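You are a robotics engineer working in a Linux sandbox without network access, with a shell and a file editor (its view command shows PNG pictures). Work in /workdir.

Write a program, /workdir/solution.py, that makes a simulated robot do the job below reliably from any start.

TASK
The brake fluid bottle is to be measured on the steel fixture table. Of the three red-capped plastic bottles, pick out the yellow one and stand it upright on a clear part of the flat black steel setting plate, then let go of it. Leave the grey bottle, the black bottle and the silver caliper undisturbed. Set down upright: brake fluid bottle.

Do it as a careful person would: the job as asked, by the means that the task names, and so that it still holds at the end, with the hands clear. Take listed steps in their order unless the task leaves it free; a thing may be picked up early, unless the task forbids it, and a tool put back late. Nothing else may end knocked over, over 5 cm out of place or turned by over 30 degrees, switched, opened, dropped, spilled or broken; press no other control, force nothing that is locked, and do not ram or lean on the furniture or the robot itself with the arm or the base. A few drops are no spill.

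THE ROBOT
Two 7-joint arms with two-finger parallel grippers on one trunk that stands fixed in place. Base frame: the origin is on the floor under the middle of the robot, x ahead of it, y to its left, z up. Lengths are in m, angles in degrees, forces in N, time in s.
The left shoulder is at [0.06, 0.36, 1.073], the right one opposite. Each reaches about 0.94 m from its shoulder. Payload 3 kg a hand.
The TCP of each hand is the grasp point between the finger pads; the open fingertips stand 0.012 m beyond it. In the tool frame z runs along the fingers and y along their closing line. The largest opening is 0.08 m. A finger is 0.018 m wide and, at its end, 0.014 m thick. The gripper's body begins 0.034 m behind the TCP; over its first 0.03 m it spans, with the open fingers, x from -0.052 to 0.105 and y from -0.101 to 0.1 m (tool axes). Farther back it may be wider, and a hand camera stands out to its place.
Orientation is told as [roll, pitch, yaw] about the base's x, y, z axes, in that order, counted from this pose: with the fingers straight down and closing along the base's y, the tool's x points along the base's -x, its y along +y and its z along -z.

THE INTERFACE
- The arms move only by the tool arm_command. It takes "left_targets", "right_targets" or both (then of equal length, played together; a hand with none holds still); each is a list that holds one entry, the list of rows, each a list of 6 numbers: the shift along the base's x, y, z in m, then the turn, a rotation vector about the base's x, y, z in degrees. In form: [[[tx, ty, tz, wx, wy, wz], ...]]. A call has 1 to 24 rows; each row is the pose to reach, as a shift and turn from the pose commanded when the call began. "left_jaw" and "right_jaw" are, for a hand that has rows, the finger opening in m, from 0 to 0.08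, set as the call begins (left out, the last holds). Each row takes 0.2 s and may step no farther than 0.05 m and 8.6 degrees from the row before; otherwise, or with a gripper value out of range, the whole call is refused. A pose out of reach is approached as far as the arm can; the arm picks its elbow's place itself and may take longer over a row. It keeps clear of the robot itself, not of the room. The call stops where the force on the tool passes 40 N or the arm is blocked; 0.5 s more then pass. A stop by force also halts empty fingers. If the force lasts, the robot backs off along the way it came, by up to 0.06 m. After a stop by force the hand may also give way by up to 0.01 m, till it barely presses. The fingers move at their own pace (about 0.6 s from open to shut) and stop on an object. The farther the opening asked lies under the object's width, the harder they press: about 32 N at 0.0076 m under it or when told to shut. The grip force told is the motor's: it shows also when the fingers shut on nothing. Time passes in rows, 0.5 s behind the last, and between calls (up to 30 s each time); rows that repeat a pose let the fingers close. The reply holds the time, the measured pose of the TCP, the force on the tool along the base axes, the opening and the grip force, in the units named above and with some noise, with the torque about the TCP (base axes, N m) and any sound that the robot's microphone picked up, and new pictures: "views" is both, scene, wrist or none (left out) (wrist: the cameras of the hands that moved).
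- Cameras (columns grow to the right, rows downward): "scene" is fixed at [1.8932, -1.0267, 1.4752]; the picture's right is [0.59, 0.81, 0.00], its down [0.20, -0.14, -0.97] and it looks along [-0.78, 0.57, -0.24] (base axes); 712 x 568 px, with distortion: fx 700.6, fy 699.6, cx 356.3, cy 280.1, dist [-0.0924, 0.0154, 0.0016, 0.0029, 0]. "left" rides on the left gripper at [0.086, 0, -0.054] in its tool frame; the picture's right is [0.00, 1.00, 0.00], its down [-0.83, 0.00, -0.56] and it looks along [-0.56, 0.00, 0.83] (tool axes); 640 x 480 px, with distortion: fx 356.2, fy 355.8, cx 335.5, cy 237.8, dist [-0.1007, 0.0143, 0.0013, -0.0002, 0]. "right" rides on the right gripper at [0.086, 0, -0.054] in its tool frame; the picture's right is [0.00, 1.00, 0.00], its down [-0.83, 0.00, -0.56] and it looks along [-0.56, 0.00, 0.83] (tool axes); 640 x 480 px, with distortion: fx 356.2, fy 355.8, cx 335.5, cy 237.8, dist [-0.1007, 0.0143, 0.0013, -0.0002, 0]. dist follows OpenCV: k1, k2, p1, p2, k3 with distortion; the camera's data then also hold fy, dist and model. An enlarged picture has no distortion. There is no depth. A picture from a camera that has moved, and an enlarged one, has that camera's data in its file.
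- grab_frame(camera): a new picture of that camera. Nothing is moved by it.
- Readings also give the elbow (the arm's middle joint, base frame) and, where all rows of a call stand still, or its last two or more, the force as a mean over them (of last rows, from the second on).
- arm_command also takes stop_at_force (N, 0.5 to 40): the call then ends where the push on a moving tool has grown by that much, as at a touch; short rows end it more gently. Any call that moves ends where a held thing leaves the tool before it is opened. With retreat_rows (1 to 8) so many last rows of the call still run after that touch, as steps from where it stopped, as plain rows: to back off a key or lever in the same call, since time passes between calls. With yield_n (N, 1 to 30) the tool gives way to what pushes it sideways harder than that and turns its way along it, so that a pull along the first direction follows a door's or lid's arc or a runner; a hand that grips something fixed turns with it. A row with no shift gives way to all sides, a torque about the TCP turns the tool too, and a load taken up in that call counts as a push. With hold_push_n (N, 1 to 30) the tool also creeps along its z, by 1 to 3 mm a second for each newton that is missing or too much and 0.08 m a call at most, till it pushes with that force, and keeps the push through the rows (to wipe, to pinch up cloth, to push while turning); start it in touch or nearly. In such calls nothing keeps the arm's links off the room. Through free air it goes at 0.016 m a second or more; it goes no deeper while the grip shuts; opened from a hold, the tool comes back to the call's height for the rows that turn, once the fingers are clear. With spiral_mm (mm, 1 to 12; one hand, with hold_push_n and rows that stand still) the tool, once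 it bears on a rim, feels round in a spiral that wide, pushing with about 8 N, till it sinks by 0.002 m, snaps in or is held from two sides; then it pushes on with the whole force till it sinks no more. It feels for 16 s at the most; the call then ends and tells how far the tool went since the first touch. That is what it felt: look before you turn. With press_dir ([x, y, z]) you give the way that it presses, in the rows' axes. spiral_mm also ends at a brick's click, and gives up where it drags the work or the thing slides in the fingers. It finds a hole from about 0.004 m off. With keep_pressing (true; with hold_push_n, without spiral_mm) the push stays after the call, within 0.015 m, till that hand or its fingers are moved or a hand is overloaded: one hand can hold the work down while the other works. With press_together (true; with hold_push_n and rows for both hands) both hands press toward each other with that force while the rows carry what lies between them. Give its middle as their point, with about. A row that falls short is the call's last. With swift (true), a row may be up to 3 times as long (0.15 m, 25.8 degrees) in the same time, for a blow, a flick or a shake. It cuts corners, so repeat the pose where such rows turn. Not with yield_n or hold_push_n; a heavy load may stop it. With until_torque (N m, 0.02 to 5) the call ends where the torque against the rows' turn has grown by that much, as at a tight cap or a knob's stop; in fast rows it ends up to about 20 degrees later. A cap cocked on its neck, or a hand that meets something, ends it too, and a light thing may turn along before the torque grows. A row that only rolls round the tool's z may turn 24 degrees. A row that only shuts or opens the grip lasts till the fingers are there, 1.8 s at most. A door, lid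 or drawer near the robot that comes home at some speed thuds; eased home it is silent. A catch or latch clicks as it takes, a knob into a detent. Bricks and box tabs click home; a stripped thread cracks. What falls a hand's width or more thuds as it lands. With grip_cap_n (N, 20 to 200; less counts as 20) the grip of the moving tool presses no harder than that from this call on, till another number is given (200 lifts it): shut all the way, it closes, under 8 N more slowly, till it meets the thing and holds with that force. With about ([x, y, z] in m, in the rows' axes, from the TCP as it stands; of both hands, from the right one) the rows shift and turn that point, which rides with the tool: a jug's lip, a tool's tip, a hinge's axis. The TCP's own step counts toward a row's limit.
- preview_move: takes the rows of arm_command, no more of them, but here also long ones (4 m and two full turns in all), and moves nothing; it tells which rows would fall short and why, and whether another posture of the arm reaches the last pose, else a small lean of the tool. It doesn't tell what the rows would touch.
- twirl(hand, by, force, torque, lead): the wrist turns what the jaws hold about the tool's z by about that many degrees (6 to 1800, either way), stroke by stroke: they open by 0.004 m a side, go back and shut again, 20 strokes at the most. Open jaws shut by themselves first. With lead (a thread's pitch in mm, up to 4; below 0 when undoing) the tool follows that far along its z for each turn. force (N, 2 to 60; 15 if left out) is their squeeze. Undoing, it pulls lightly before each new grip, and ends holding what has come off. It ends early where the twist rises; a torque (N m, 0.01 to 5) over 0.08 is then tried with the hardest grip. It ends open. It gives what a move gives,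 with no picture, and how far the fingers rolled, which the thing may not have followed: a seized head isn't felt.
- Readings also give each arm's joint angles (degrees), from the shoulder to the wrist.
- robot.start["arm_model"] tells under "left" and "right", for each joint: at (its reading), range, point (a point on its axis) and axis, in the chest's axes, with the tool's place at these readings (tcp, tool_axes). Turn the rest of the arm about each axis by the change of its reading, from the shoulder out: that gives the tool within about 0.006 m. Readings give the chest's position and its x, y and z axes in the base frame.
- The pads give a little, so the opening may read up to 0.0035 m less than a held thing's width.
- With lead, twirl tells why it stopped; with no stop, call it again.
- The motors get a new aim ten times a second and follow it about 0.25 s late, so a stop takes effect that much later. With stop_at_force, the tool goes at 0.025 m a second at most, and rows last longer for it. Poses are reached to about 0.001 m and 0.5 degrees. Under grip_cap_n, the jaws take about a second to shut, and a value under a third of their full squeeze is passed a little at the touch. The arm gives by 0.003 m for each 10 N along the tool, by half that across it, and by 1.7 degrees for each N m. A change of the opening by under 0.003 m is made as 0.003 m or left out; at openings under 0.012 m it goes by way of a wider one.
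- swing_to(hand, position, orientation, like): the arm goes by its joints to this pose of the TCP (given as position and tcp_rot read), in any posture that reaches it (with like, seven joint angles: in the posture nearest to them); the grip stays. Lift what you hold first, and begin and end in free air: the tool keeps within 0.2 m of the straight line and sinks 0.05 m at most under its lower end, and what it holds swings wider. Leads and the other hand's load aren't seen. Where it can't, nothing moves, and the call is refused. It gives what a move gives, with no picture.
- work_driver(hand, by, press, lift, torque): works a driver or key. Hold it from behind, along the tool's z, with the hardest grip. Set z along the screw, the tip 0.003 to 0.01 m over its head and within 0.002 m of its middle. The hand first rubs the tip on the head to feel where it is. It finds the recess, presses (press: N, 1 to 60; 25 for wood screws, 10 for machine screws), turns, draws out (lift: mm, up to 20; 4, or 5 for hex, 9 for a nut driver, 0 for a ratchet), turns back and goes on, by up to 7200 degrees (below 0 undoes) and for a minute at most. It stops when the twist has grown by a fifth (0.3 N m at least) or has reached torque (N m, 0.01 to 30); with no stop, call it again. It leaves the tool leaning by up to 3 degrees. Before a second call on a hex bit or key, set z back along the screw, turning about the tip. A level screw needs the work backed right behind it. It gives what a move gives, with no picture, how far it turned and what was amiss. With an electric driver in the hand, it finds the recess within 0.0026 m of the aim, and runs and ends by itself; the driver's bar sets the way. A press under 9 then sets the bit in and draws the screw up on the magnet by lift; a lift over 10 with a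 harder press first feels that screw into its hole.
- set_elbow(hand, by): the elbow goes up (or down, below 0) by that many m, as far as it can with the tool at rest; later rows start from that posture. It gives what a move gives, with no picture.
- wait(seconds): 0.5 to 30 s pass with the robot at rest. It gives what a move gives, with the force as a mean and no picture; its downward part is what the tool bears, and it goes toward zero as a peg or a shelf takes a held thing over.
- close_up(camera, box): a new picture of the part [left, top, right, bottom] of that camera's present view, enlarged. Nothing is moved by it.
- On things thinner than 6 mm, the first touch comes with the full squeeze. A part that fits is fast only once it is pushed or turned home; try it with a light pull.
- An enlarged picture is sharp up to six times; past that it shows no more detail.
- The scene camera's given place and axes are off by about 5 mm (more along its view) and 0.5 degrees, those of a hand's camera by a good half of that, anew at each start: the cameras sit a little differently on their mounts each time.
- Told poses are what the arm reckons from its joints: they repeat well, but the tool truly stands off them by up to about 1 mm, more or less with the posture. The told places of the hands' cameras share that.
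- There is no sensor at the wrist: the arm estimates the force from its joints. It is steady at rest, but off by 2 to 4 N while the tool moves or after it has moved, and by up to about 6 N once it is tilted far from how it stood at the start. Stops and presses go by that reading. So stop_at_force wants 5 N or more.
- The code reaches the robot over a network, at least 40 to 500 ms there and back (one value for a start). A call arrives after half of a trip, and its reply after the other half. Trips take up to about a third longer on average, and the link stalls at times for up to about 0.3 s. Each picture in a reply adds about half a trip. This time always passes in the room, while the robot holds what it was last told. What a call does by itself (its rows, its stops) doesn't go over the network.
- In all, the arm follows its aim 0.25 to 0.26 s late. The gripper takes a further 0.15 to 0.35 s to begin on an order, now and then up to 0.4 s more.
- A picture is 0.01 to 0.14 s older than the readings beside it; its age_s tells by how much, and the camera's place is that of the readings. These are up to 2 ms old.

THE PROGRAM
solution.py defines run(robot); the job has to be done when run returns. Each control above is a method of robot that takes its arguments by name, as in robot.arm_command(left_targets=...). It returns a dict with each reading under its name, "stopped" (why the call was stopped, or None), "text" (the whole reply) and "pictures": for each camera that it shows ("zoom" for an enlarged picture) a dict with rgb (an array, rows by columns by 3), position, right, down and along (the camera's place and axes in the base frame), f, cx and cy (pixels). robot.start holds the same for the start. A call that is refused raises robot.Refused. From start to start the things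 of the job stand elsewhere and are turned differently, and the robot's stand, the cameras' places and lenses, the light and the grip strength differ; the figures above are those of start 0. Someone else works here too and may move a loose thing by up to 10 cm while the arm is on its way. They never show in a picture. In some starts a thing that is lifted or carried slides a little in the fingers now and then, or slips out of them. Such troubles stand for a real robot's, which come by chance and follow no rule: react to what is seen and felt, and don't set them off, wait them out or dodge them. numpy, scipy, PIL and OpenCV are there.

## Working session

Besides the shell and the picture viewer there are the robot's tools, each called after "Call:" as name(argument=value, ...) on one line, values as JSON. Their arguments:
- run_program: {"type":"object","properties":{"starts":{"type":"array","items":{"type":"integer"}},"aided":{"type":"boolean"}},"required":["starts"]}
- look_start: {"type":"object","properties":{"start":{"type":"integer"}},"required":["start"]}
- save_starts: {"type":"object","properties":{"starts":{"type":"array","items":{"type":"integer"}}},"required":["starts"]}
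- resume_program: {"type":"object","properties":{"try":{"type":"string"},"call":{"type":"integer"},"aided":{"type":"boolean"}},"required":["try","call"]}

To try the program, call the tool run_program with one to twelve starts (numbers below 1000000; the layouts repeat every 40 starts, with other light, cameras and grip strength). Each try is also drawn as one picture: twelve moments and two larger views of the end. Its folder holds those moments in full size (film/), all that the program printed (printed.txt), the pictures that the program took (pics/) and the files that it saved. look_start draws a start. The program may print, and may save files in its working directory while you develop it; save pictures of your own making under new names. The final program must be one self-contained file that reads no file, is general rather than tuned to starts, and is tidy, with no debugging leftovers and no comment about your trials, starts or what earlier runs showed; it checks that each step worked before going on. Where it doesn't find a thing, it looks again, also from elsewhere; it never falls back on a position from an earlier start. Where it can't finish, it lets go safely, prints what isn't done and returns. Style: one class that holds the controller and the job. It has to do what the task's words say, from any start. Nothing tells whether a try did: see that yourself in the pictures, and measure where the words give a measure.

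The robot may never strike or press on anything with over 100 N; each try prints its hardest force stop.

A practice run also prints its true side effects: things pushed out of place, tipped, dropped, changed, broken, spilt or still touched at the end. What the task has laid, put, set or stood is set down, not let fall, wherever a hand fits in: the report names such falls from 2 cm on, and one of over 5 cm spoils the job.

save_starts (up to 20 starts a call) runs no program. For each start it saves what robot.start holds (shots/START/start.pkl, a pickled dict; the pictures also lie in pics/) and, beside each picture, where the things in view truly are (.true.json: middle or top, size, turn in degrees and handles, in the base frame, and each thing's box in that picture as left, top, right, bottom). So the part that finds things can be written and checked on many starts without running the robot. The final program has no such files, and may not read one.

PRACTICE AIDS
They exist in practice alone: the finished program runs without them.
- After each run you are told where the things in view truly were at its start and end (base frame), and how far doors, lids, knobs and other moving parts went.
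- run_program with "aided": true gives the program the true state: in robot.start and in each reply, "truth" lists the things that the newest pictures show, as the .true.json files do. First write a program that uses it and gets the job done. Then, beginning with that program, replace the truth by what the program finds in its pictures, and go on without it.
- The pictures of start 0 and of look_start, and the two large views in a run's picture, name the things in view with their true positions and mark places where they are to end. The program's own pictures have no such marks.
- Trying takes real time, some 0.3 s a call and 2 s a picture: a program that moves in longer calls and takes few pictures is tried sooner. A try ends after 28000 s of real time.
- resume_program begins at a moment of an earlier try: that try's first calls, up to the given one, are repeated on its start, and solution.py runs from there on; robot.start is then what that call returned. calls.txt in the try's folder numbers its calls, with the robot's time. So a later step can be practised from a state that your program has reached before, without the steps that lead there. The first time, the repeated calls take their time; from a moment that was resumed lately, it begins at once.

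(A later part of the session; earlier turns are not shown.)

View /workdir/pics/mleft.png

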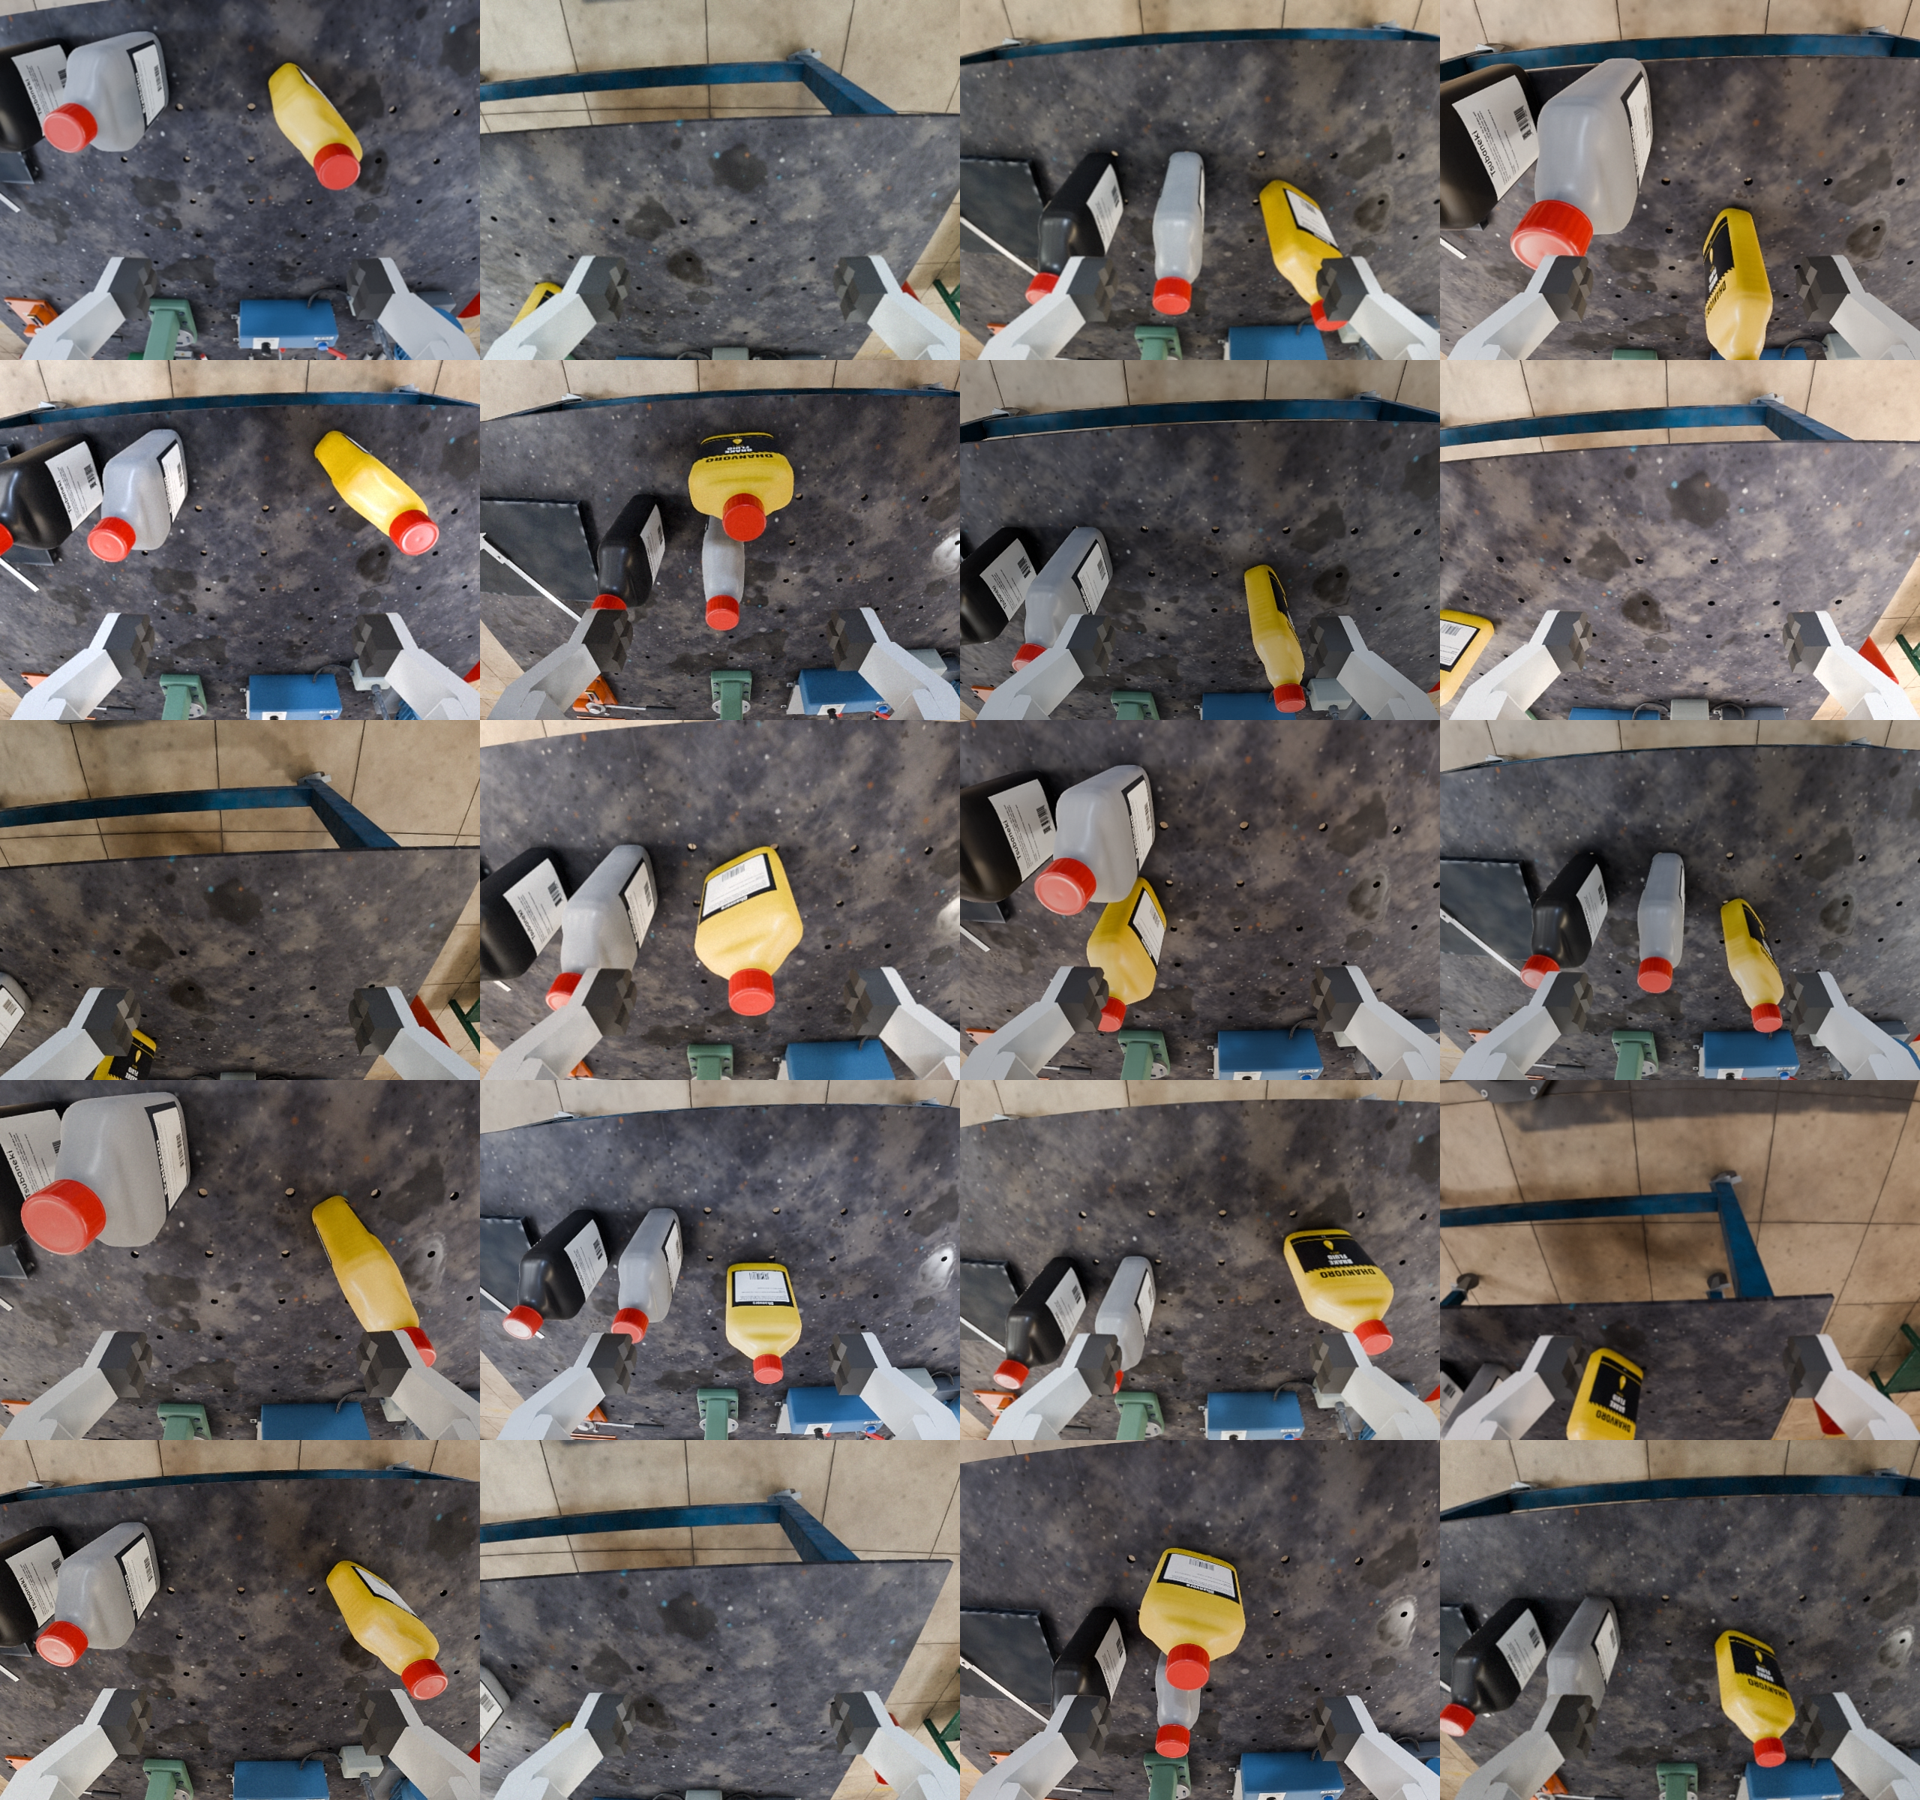

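View /workdir/pics/mright.png

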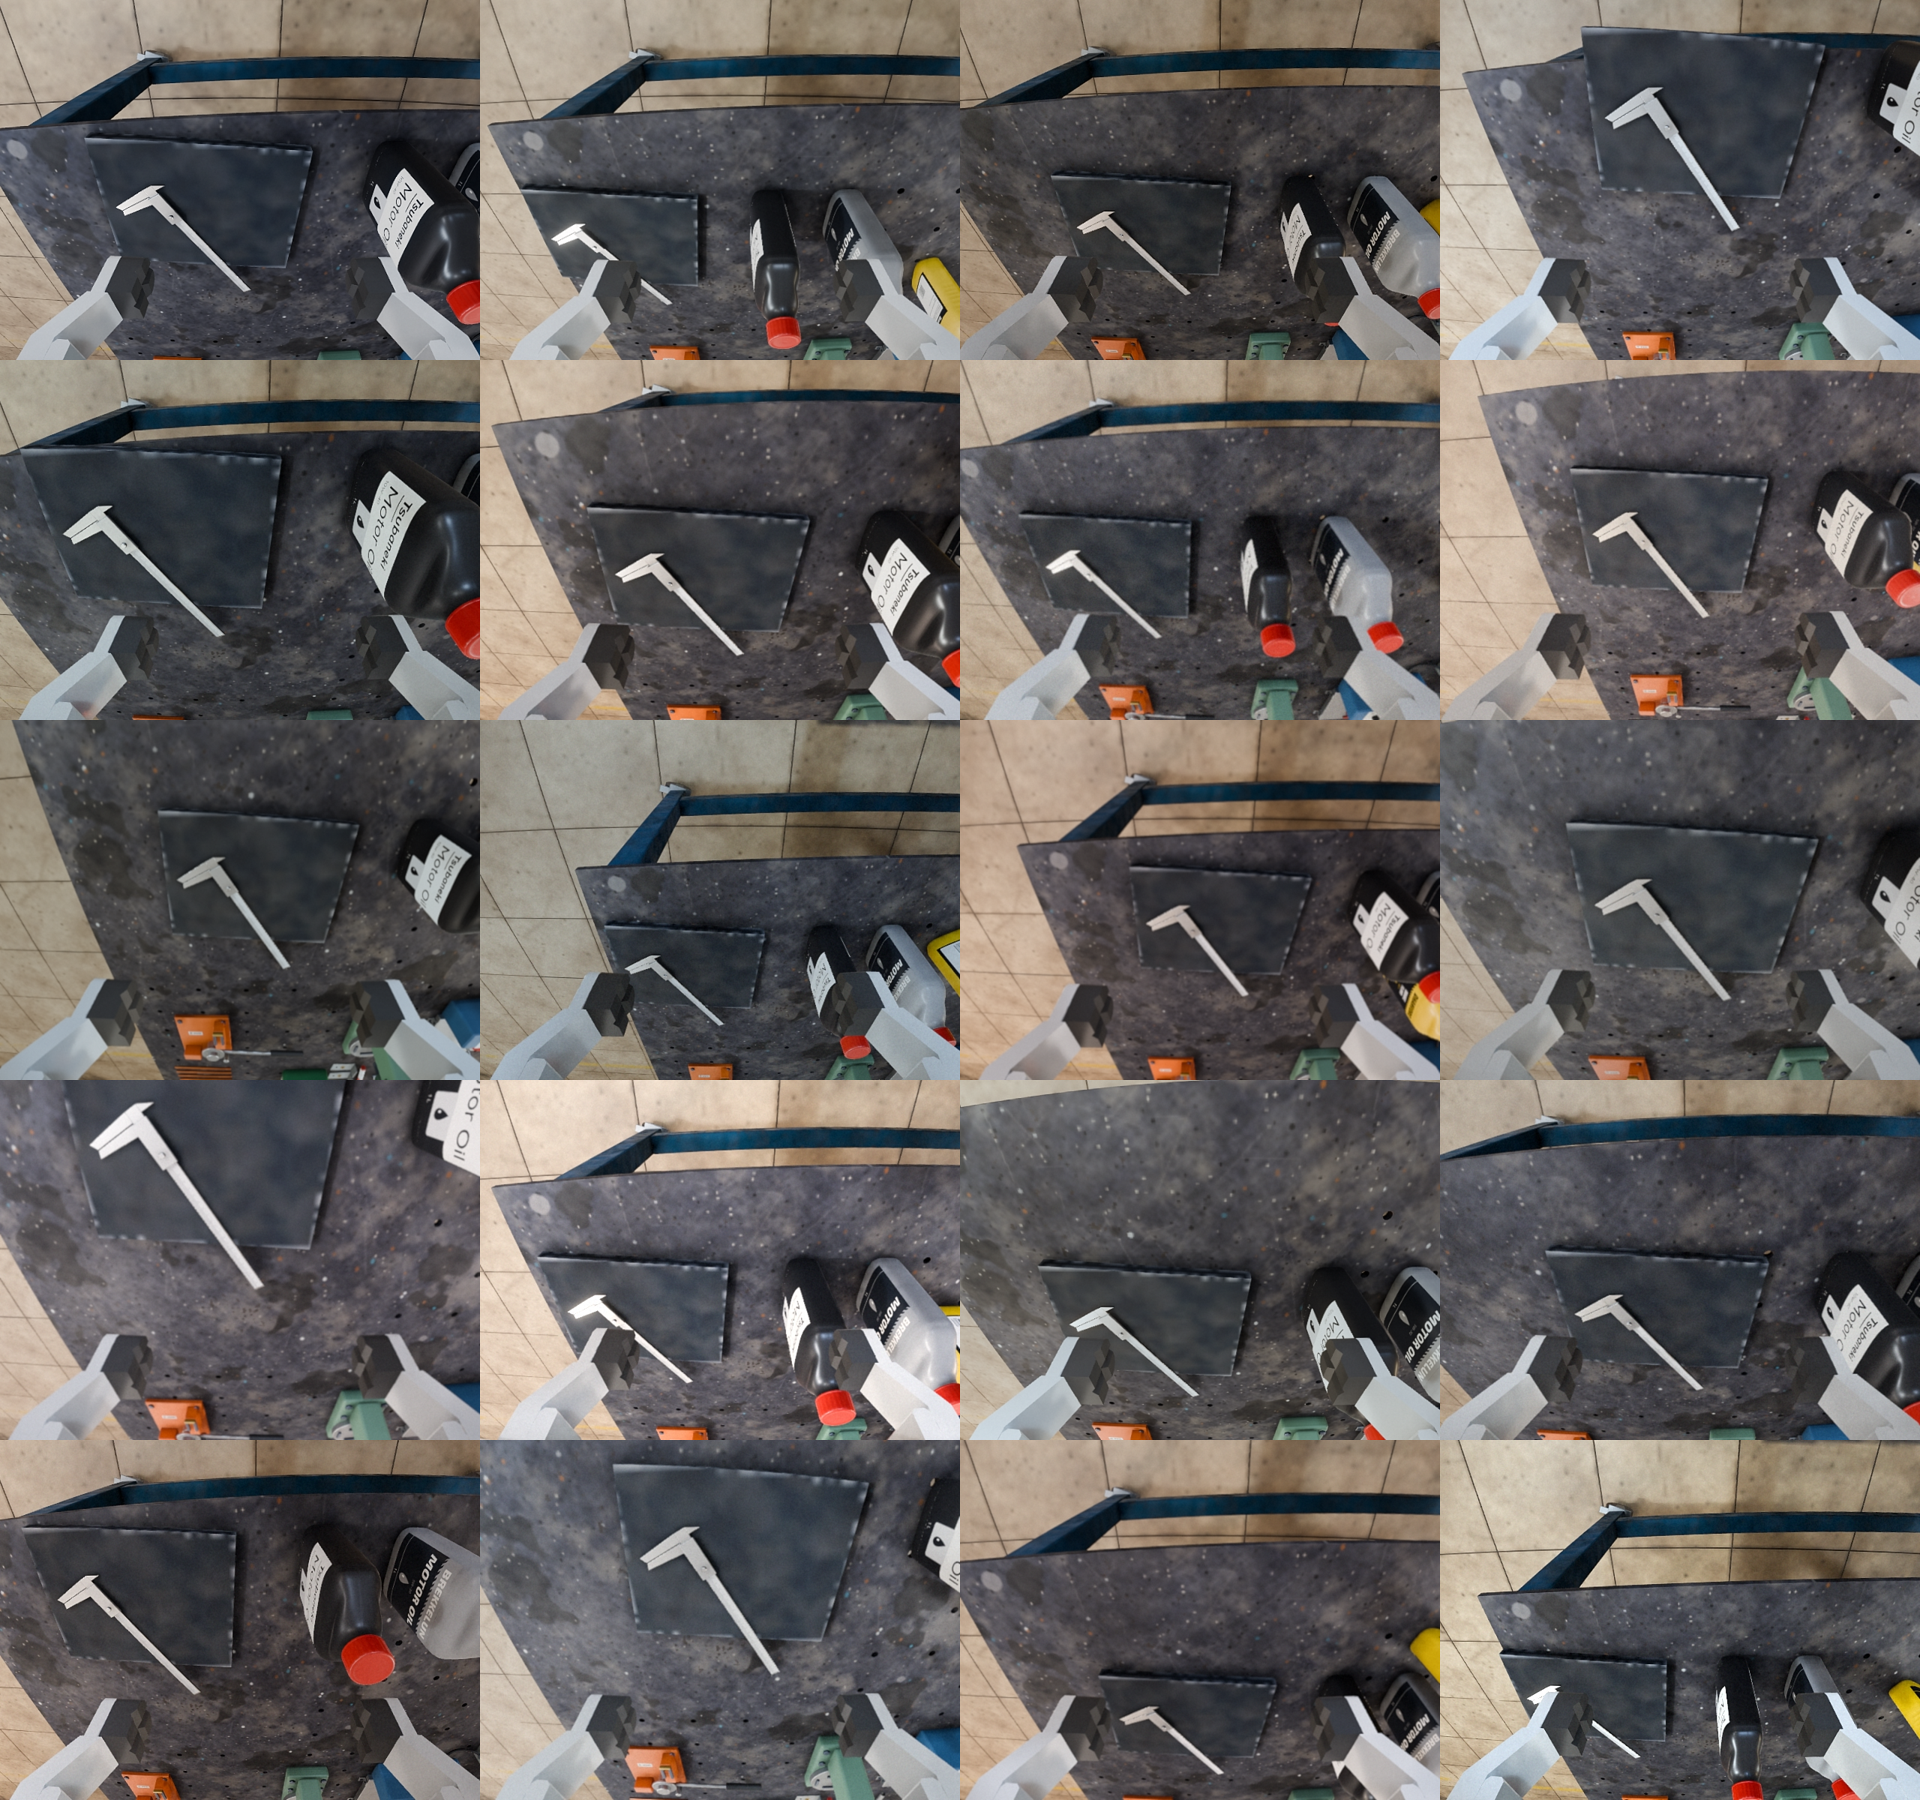

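View /workdir/pics/m1.png

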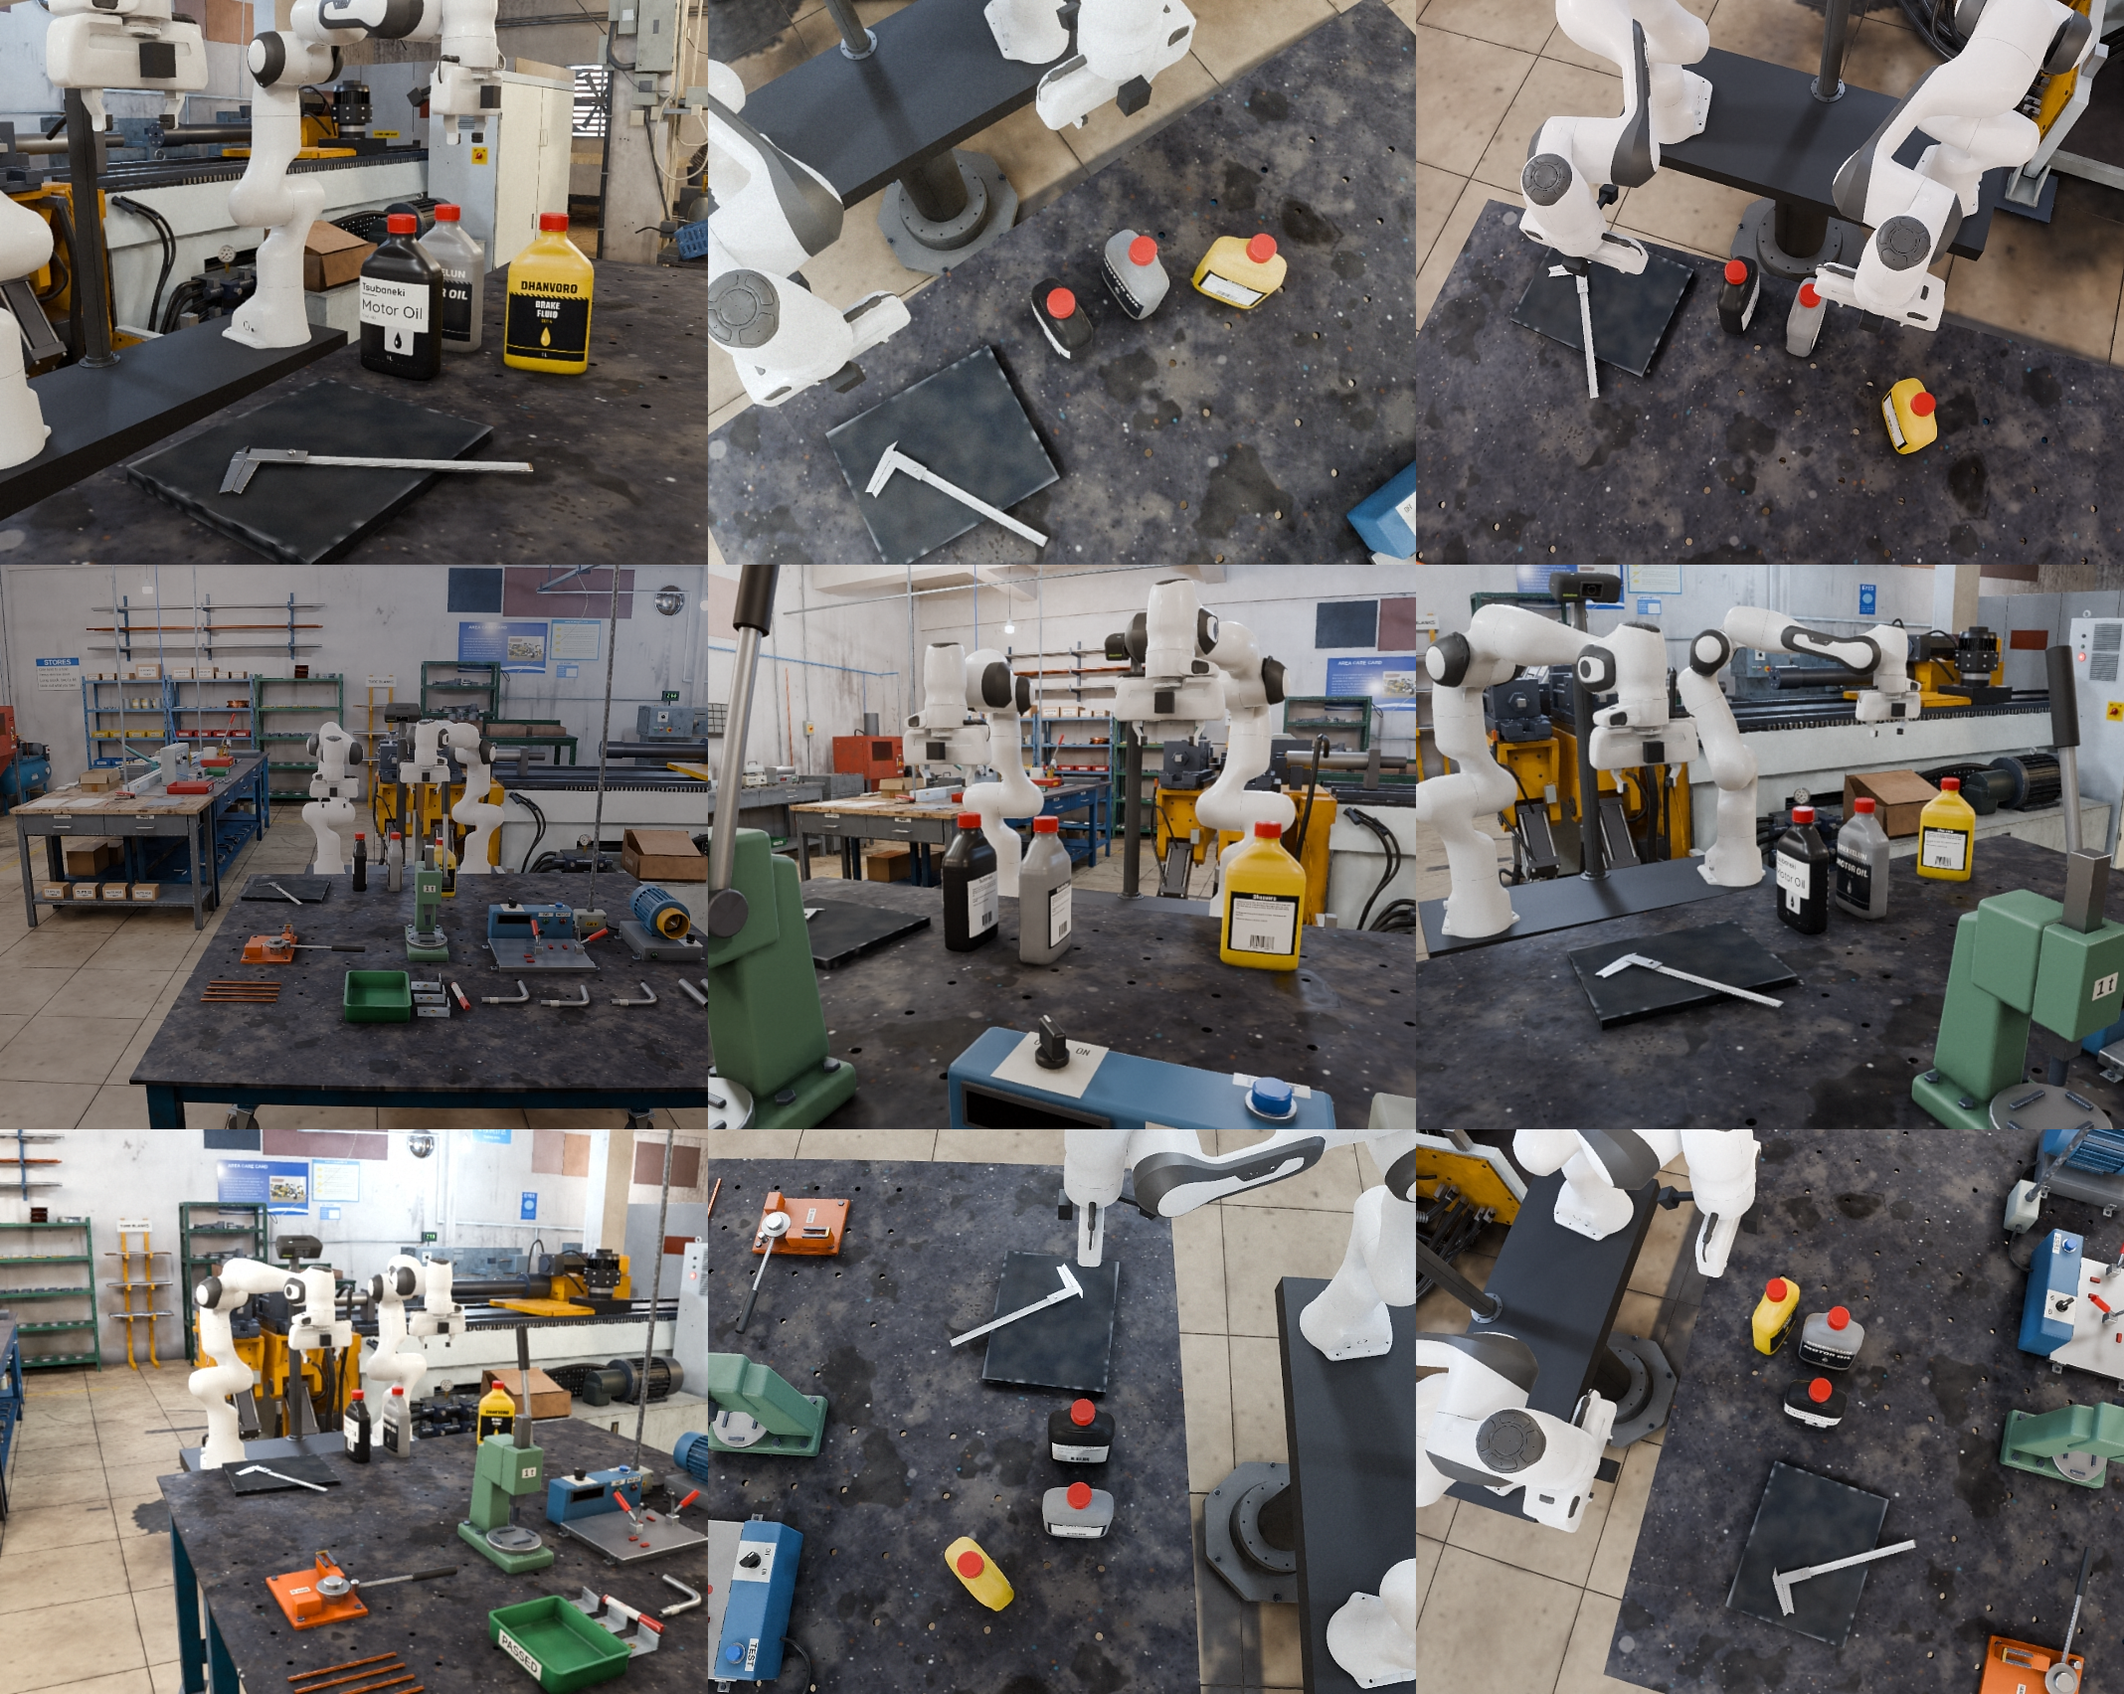

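```bash
cd /workdir; cat > solution.py <<'E'
import numpy as np, pickle
from scipy.spatial.transform import Rotation as Rot
R0=np.diag([-1.,1,-1])
class C:
    def __init__(s,robot): s.r=robot; s.st=dict(robot.start)
    def pose(s,h): return np.array(s.st[h+'_position']), Rot.from_euler('xyz',s.st[h+'_tcp_rot'],degrees=True).as_matrix()@R0
    def move(s,h,p,R=None,step=0.03,jaw=None,hold=0,**kw):
        p0,Ra=s.pose(h); R=Ra if R is None else R
        d=np.array(p)-p0; w=Rot.from_matrix(R@Ra.T).as_rotvec(degrees=True)
        n=int(max(1,np.ceil(np.linalg.norm(d)/step),np.ceil(np.linalg.norm(w)/8)))
        rows=[list(np.r_[d,w]*(i+1)/n) for i in range(n)]; rows+= [rows[-1]]*hold
        a={h+'_targets':[[[float(x) for x in r] for r in rows]]}
        if jaw is not None: a[h+'_jaw']=jaw
        o=s.r.arm_command(**a,**kw); s.st.update(o)
        print(o['t'],o[h+'_position'],o[h+'_tcp_rot'],o[h+'_ft_force'],o[h+'_torque'],o[h+'_finger_gap'],o[h+'_finger_force'],o['stopped'])
        return o
def run(robot):
    c=C(robot)
    T=robot.start['truth']; print(T)
    th=T if isinstance(T,list) else T['things']
    b=[t for t in th if t['name']=='brake fluid bottle'][0]
    x,y,_=b['centre']
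    cam=robot.start['pictures']['scene']; v=np.array(b['centre'])-cam['position']; z=v@cam['along']
    u0=cam['cx']+cam['f']*(v@cam['right'])/z; v0=cam['cy']+cam['f']*(v@cam['down'])/z; r=cam['f']*0.2/z
    box=[int(u0-r*1.25),int(v0-r*1.2),int(u0+r*1.25),int(v0+r*0.8)]
    box=[max(0,box[0]),max(0,box[1]),min(712,box[2]),min(568,box[3])]
    o=robot.close_up(camera='scene',box=box); print(o.keys(), o['text'], {k:v for k,v in o['pictures']['zoom'].items() if k!='rgb'})
    h='left'
    c.move(h,[x,y,1.2],R0,views='wrist')
    o=robot.preview_move(left_targets=[[[0.1,0,0,0,0,0],[0.2,0,0,0,0,0],[0.3,0,0,0,0,0]]]); print(o)
    c.move(h,[x,y,1.106],R0,step=0.015,views='wrist')
    print(robot.wait(seconds=0.5)['text'])
    c.move(h,[x,y,1.106],R0,jaw=0.0,hold=5,views='wrist')
    robot.close_up(camera='scene',box=box)
    o=c.move(h,[x,y,1.136],R0,step=0.01,hold=3,views='wrist'); print(o['text'], o['truth'])
    robot.close_up(camera='scene',box=box)
    o=c.move(h,[x+0.1,y-0.05,1.136],R0,step=0.02,hold=3,views='wrist'); print(o['truth'])
    o=c.move(h,[x+0.1,y-0.05,1.136],Rot.from_euler('z',-60,degrees=True).as_matrix()@R0,step=0.02,hold=3,views='wrist'); print(o['truth'])
    o=c.move(h,[x+0.1,y-0.05,1.09],step=0.003,stop_at_force=8,views='wrist'); print(o['text'],o['truth'])
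    print(robot.wait(seconds=0.5)['text'])
    o=c.move(h,c.pose(h)[0],jaw=0.08,hold=4)
    o=c.move(h,[x+0.1,y-0.05,1.2],views='wrist'); print(o['truth'])
E
```

```text
(no output)
```

Call:
run_program(starts=[0], aided=true)

```text
start 0: the program ran to its end; ended at 28 s after 15 calls; force stops 0; side effects: none; picture: runs/002_start0/film.png
truly, at the start (base frame, m): brake fluid bottle middle [0.631, 0.34, 1.011], turned 45.0 degrees; steel setting plate middle [0.659, -0.323, 0.909], turned -4.0 degrees; lid middle [0.631, 0.34, 1.115], turned 45.0 degrees; lid middle [0.591, 0.1, 1.115], turned 0.0 degrees; lid middle [0.591, -0.04, 1.115], turned 0.0 degrees; motor oil bottle middle [0.591, -0.04, 1.011], turned 0.0 degrees; motor oil bottle middle [0.591, 0.1, 1.011], turned 0.0 degrees; caliper slide middle [0.643, -0.389, 0.923], slid to 0.0 (shut 0.0, open 0.14); vernier caliper middle [0.745, -0.342, 0.92], turned 29.0 degrees
truly, at the end (base frame, m): brake fluid bottle middle [0.732, 0.29, 1.011], turned -14.0 degrees; steel setting plate middle [0.659, -0.323, 0.909], turned -4.0 degrees; lid middle [0.732, 0.29, 1.115], turned -14.0 degrees; lid middle [0.591, -0.04, 1.115], turned 0.0 degrees; lid middle [0.591, 0.1, 1.115], turned 0.0 degrees; motor oil bottle middle [0.591, -0.04, 1.011], turned 0.0 degrees; motor oil bottle middle [0.591, 0.1, 1.011], turned 0.0 degrees; caliper slide middle [0.643, -0.389, 0.923], slid to 0.0 (shut 0.0, open 0.14); vernier caliper middle [0.745, -0.342, 0.92], turned 29.0 degrees
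truly, parts that move: caliper slide slides from 0 (shut) to 140 (open) mm: 0 at the start, 0 to 0 on the way, 0 at the end
 -0.389, 0.923], 'moves': 'slides', 'axis': [0.87, 0.49, 0.0], 'now': 0.0, 'shut_open': [0.0, 0.14]}, {'name': 'vernier caliper', 'centre': [0.745, -0.342, 0.92], 'size': [0.299, 0.096, 0.004], 'yaw': 29.0, 'tilt': 0, 'foot_top_z': [0.918, 0.922]}]
t: 23.8
left_position: [0.7312, 0.2903, 1.1073]
left_tcp_rot: [-0.2, -0.1, -59.7]
left_ft_force: [0.0, 0.2, -7.9]
left_mean force: [-0.03, 0.22, -7.81]
left_torque: [-0.04, 0.13, 0.04]
left_finger_gap: 0.0392
left_finger_force: 31.8
left_joint angles: [-0.2, 22.1, 7.5, 83.2, -2.7, 75.0, -52.1]
left_elbow: [0.2551, 0.3501, 1.335]
right_position: [0.4637, -0.2438, 1.1787]
right_tcp_rot: [0.0, 0.0, 0.0]
right_ft_force: [-1.4, -0.9, 0.4]
right_mean force: [-1.41, -0.93, 0.44]
right_torque: [0.1, -0.16, 0.25]
right_finger_gap: 0.08
right_finger_force: 0.0
right_joint angles: [8.4, -25.5, 6.4, 128.6, 2.8, 76.8, 13.5]
right_elbow: [-0.003, -0.36, 1.3941]
chest position: [0.0001, 0.0001, 1.0732]
chest axes: [[1.0, 0.0, -0.0002], [0.0, 1.0, -0.0001], [0.0002, 0.0001, 1.0]]
26.3 [0.7311, 0.2898, 1.1073] [0.1, -0.1, -59.8] [0.0, -1.3, 0.6] [0.04, 0.08, 0.06] 0.0796 0.1 None
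27.9 [0.7304, 0.2903, 1.1992] [0.1, -0.1, -59.8] [-0.8, -1.3, 1.3] [0.08, 0.04, -0.04] 0.0796 0.0 None
[{'name': 'brake fluid bottle', 'centre': [0.732, 0.29, 1.011], 'size': [0.117, 0.058, 0.223], 'yaw': -14.0, 'tilt': 0, 'foot_top_z': [0.9, 1.123]}, {'name': 'steel setting plate', 'centre': [0.659, -0.323, 0.909], 'size': [0.25, 0.31, 0.018], 'yaw': -4.0, 'tilt': 0, 'foot_top_z': [0.9, 0.918]}, {'name': 'lid', 'centre': [0.732, 0.29, 1.115], 'size': [0.04, 0.04, 0.022], 'yaw': -14.0, 'tilt': 0, 'foot_top_z': [1.104, 1.126]}, {'name': 'lid', 'centre': [0.591, -0.04, 1.115], 'size': [0.04, 0.04, 0.022], 'yaw': 0.0, 'tilt': 0, 'foot_top_z': [1.104, 1.126]}, {'name': 'lid', 'centre': [0.591, 0.1, 1.115], 'size': [0.04, 0.04, 0.022], 'yaw': 0.0, 'tilt': 0, 'foot_top_z': [1.104, 1.126]}, {'name': 'motor oil bottle', 'centre': [0.591, -0.04, 1.011], 'size': [0.117, 0.058, 0.223], 'yaw': 0.0, 'tilt': 0, 'foot_top_z': [0.9, 1.123]}, {'name': 'motor oil bottle', 'centre': [0.591, 0.1, 1.011], 'size': [0.117, 0.058, 0.223], 'yaw': 0.0, 'tilt': 0, 'foot_top_z': [0.9, 1.123]}, {'name': 'caliper slide', 'centre': [0.643, -0.389, 0.923], 'moves': 'slides', 'axis': [0.87, 0.49, 0.0], 'now': 0.0, 'shut_open': [0.0, 0.14]}, {'name': 'vernier caliper', 'centre': [0.745, -0.342, 0.92], 'size': [0.299, 0.096, 0.004], 'yaw': 29.0, 'tilt': 0, 'foot_top_z': [0.918, 0.922]}]
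```

```bash
cd /workdir/runs/002_start0; ls . pics film; cut -c1-420 printed.txt | grep -v '^right\|^chest'; cat calls.txt | cut -c1-150
```

```text
.:
calls.txt
film
film.png
pics
printed.txt
solution.py

film:
00_0s.png
01_0s.png
02_5s.png
03_5s.png
04_12s.png
05_12s.png
06_19s.png
07_19s.png
08_24s.png
09_24s.png
10_28s.png
11_28s.png

pics:
000_left.json
000_left.png
000_right.json
000_right.png
000_scene.json
000_scene.png
001_zoom.json
001_zoom.png
002_left.json
002_left.png
004_left.json
004_left.png
007_left.json
007_left.png
008_zoom.json
008_zoom.png
009_left.json
009_left.png
011_zoom.json
011_zoom.png
012_left.json
012_left.png
013_left.json
013_left.png
015_left.json
015_left.png
019_left.json
019_left.png
[{'name': 'brake fluid bottle', 'centre': [0.631, 0.34, 1.011], 'size': [0.117, 0.058, 0.223], 'yaw': 45.0, 'tilt': 0, 'foot_top_z': [0.9, 1.123]}, {'name': 'steel setting plate', 'centre': [0.659, -0.323, 0.909], 'size': [0.25, 0.31, 0.018], 'yaw': -4.0, 'tilt': 0, 'foot_top_z': [0.9, 0.918]}, {'name': 'lid', 'centre': [0.631, 0.34, 1.115], 'size': [0.04, 0.04, 0.022], 'yaw': 45.0, 'tilt': 0, 'foot_top_z': [1.104, 1
dict_keys(['stopped', 'text', '3.79 times; it has an f, cx and cy of its own', 'truth', 'pictures']) 3.79 times; it has an f, cx and cy of its own {'position': array([ 1.8932, -1.0267,  1.4752]), 'right': array([0.5886, 0.8084, 0.    ]), 'down': array([ 0.1968, -0.1433, -0.9699]), 'along': array([-0.7841,  0.5709, -0.2434]), 'f': 2654.0, 'cx': -154.1, 'cy': 336.2, 'age_s': 0.114}
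2.3 [0.6314, 0.3404, 1.2] [-0.1, 0.0, 0.0] [0.2, -1.5, 1.4] [0.1, -0.07, -0.1] 0.08 0.0 None
{'stopped': None, 'text': 'left hand would fall short: row 2, 3 (row 2: the arm is stretched; short by 0.046 m and 0.0 degrees; no clear posture reaches the last pose from here)', 'left hand would fall short': 'row 2, 3 (row 2: the arm is stretched; short by 0.046 m and 0.0 degrees; no clear posture reaches the last pose from here)', 'truth': [{'name': 'brake fluid bottle', 'centre': [0.631, 0.34, 1.011], 'size': [0.
5.1 [0.6306, 0.3396, 1.1056] [0.0, 0.0, 0.0] [0.4, -1.1, 0.8] [-0.04, 0.11, 0.23] 0.08 0.1 None
t: 6.7
left_position: [0.6308, 0.3396, 1.1057]
left_tcp_rot: [0.0, 0.0, 0.0]
left_ft_force: [0.5, -1.0, 0.9]
left_mean force: [0.51, -1.04, 0.9]
left_torque: [-0.05, 0.12, 0.22]
left_finger_gap: 0.08
left_finger_force: 0.1
left_joint angles: [3.3, 2.6, -1.2, 110.1, 0.1, 67.3, 2.0]
left_elbow: [0.157, 0.3559, 1.3849]
9.1 [0.6307, 0.3398, 1.1065] [0.0, 0.0, -0.1] [0.3, -0.6, 0.6] [-0.04, 0.0, 0.08] 0.0392 32.0 None
12.0 [0.6319, 0.3404, 1.1355] [0.0, 0.0, 0.0] [0.3, -0.6, -8.1] [0.04, 0.0, 0.02] 0.0392 31.9 None
t: 12.0
left_position: [0.6319, 0.3404, 1.1355]
left_tcp_rot: [0.0, 0.0, 0.0]
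left_ft_force: [0.3, -0.6, -8.1]
left_mean force: [0.32, -0.58, -8.15]
left_torque: [0.04, 0.0, 0.02]
left_finger_gap: 0.0392
left_finger_force: 31.9
left_joint angles: [3.2, 2.0, -1.2, 106.4, 0.0, 71.6, 1.9]
left_elbow: [0.1529, 0.3571, 1.386]
left joints allow a turn about the tool's z of: [210.0, -110.0]
15.3 [0.7304, 0.2899, 1.1355] [0.0, 0.0, 0.0] [-1.0, -1.1, -8.0] [-0.13, 0.01, -0.01] 0.0392 31.9 None
[{'name': 'brake fluid bottle', 'centre': [0.73, 0.29, 1.04], 'size': [0.117, 0.058, 0.223], 'yaw': 46.0, 'tilt': 0, 'foot_top_z': [0.929, 1.152]}, {'name': 'steel setting plate', 'centre': [0.659, -0.323, 0.909], 'size': [0.25, 0.31, 0.018], 'yaw': -4.0, 'tilt': 0, 'foot_top_z': [0.9, 0.918]}, {'name': 'lid', 'centre': [0.731, 0.29, 1.144], 'size': [0.04, 0.04, 0.022], 'yaw': 46.0, 'tilt': 0, 'foot_top_z': [1.133, 1
18.6 [0.7312, 0.2896, 1.1366] [-0.2, -0.1, -59.7] [0.1, 0.0, -8.2] [-0.18, -0.04, -0.14] 0.0392 32.0 None
[{'name': 'brake fluid bottle', 'centre': [0.731, 0.29, 1.041], 'size': [0.117, 0.058, 0.223], 'yaw': -14.0, 'tilt': 0, 'foot_top_z': [0.93, 1.153]}, {'name': 'steel setting plate', 'centre': [0.659, -0.323, 0.909], 'size': [0.25, 0.31, 0.018], 'yaw': -4.0, 'tilt': 0, 'foot_top_z': [0.9, 0.918]}, {'name': 'lid', 'centre': [0.731, 0.29, 1.145], 'size': [0.04, 0.04, 0.022], 'yaw': -14.0, 'tilt': 0, 'foot_top_z': [1.134
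22.3 [0.7311, 0.2903, 1.1072] [-0.2, -0.1, -59.7] [0.0, 0.2, -7.4] [-0.04, 0.12, 0.03] 0.0392 31.7 stopped in row 13 (left hand): the force on the tool changed by as much as was asked; the commanded pose now lies on the row's line, as far along as the tool got
t: 22.3
left_position: [0.7311, 0.2903, 1.1072]
left_tcp_rot: [-0.2, -0.1, -59.7]
left_ft_force: [0.0, 0.2, -7.4]
left_torque: [-0.04, 0.12, 0.03]
left_finger_gap: 0.0392
left_finger_force: 31.7
left_joint angles: [-0.2, 22.1, 7.5, 83.2, -2.7, 75.0, -52.1]
left_elbow: [0.2551, 0.3501, 1.335]
left joints allow a turn about the tool's z of: [160.0, -180.0]
stopped in row 13 (left hand): the force on the tool changed by as much as was asked; the commanded pose now lies on the row's line, as far along as the tool got [{'name': 'brake fluid bottle', 'centre': [0.731, 0.29, 1.012], 'size': [0.117, 0.058, 0.223], 'yaw': -14.0, 'tilt': 0, 'foot_top_z': [0.9, 1.123]}, {'name': 'steel setting plate', 'centre': [0.659, -0.323, 0.909], 'size': [0.25, 0.31, 0.018], 'yaw': -4.0, '
t: 23.8
left_position: [0.7312, 0.2903, 1.1073]
left_tcp_rot: [-0.2, -0.1, -59.7]
left_ft_force: [0.0, 0.2, -7.9]
left_mean force: [-0.03, 0.22, -7.81]
left_torque: [-0.04, 0.13, 0.04]
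left_finger_gap: 0.0392
left_finger_force: 31.8
left_joint angles: [-0.2, 22.1, 7.5, 83.2, -2.7, 75.0, -52.1]
left_elbow: [0.2551, 0.3501, 1.335]
26.3 [0.7311, 0.2898, 1.1073] [0.1, -0.1, -59.8] [0.0, -1.3, 0.6] [0.04, 0.08, 0.06] 0.0796 0.1 None
27.9 [0.7304, 0.2903, 1.1992] [0.1, -0.1, -59.8] [-0.8, -1.3, 1.3] [0.08, 0.04, -0.04] 0.0796 0.0 None
[{'name': 'brake fluid bottle', 'centre': [0.732, 0.29, 1.011], 'size': [0.117, 0.058, 0.223], 'yaw': -14.0, 'tilt': 0, 'foot_top_z': [0.9, 1.123]}, {'name': 'steel setting plate', 'centre': [0.659, -0.323, 0.909], 'size': [0.25, 0.31, 0.018], 'yaw': -4.0, 'tilt': 0, 'foot_top_z': [0.9, 0.918]}, {'name': 'lid', 'centre': [0.732, 0.29, 1.115], 'size': [0.04, 0.04, 0.022], 'yaw': -14.0, 'tilt': 0, 'foot_top_z': [1.104,
1 0.3 s close_up
2 2.3 s arm_command
3 2.8 s preview_move
4 5.1 s arm_command
5 6.7 s wait
6 9.1 s arm_command
7 9.7 s close_up
8 12.0 s arm_command
9 12.5 s close_up
10 15.3 s arm_command
11 18.6 s arm_command
12 22.3 s arm_command
13 23.8 s wait
14 26.3 s arm_command
15 27.9 s arm_command
```

View /workdir/runs/002_start0/film.png

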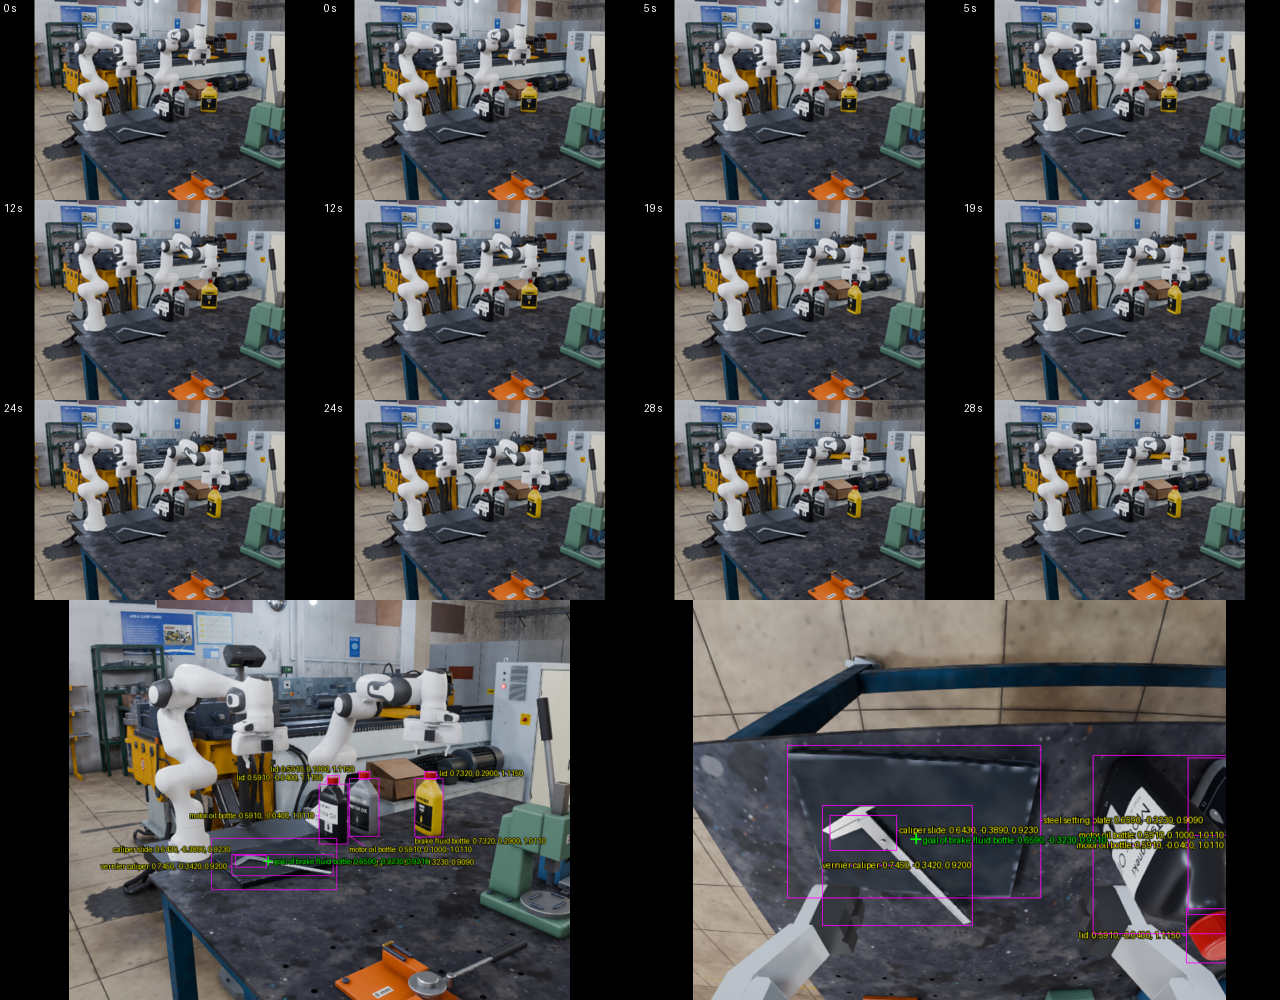

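```bash
cd /workdir; cat > mont.py <<'E'
import sys
from PIL import Image
out,cols,w=sys.argv[1],int(sys.argv[2]),int(sys.argv[3]); fs=sys.argv[4:]
h=w*3//4; W=Image.new('RGB',(cols*w,h*((len(fs)+cols-1)//cols)))
for i,f in enumerate(fs):
    im=Image.open(f).convert('RGB'); im.thumbnail((w,h)); W.paste(im,(w*(i%cols),h*(i//cols)))
W.save(out)
E
P=runs/002_start0/pics; python3 mont.py pics/a.png 3 640 $P/001_zoom.png $P/008_zoom.png $P/002_left.png $P/004_left.png $P/007_left.png $P/019_left.png
```

```text
(no output)
```

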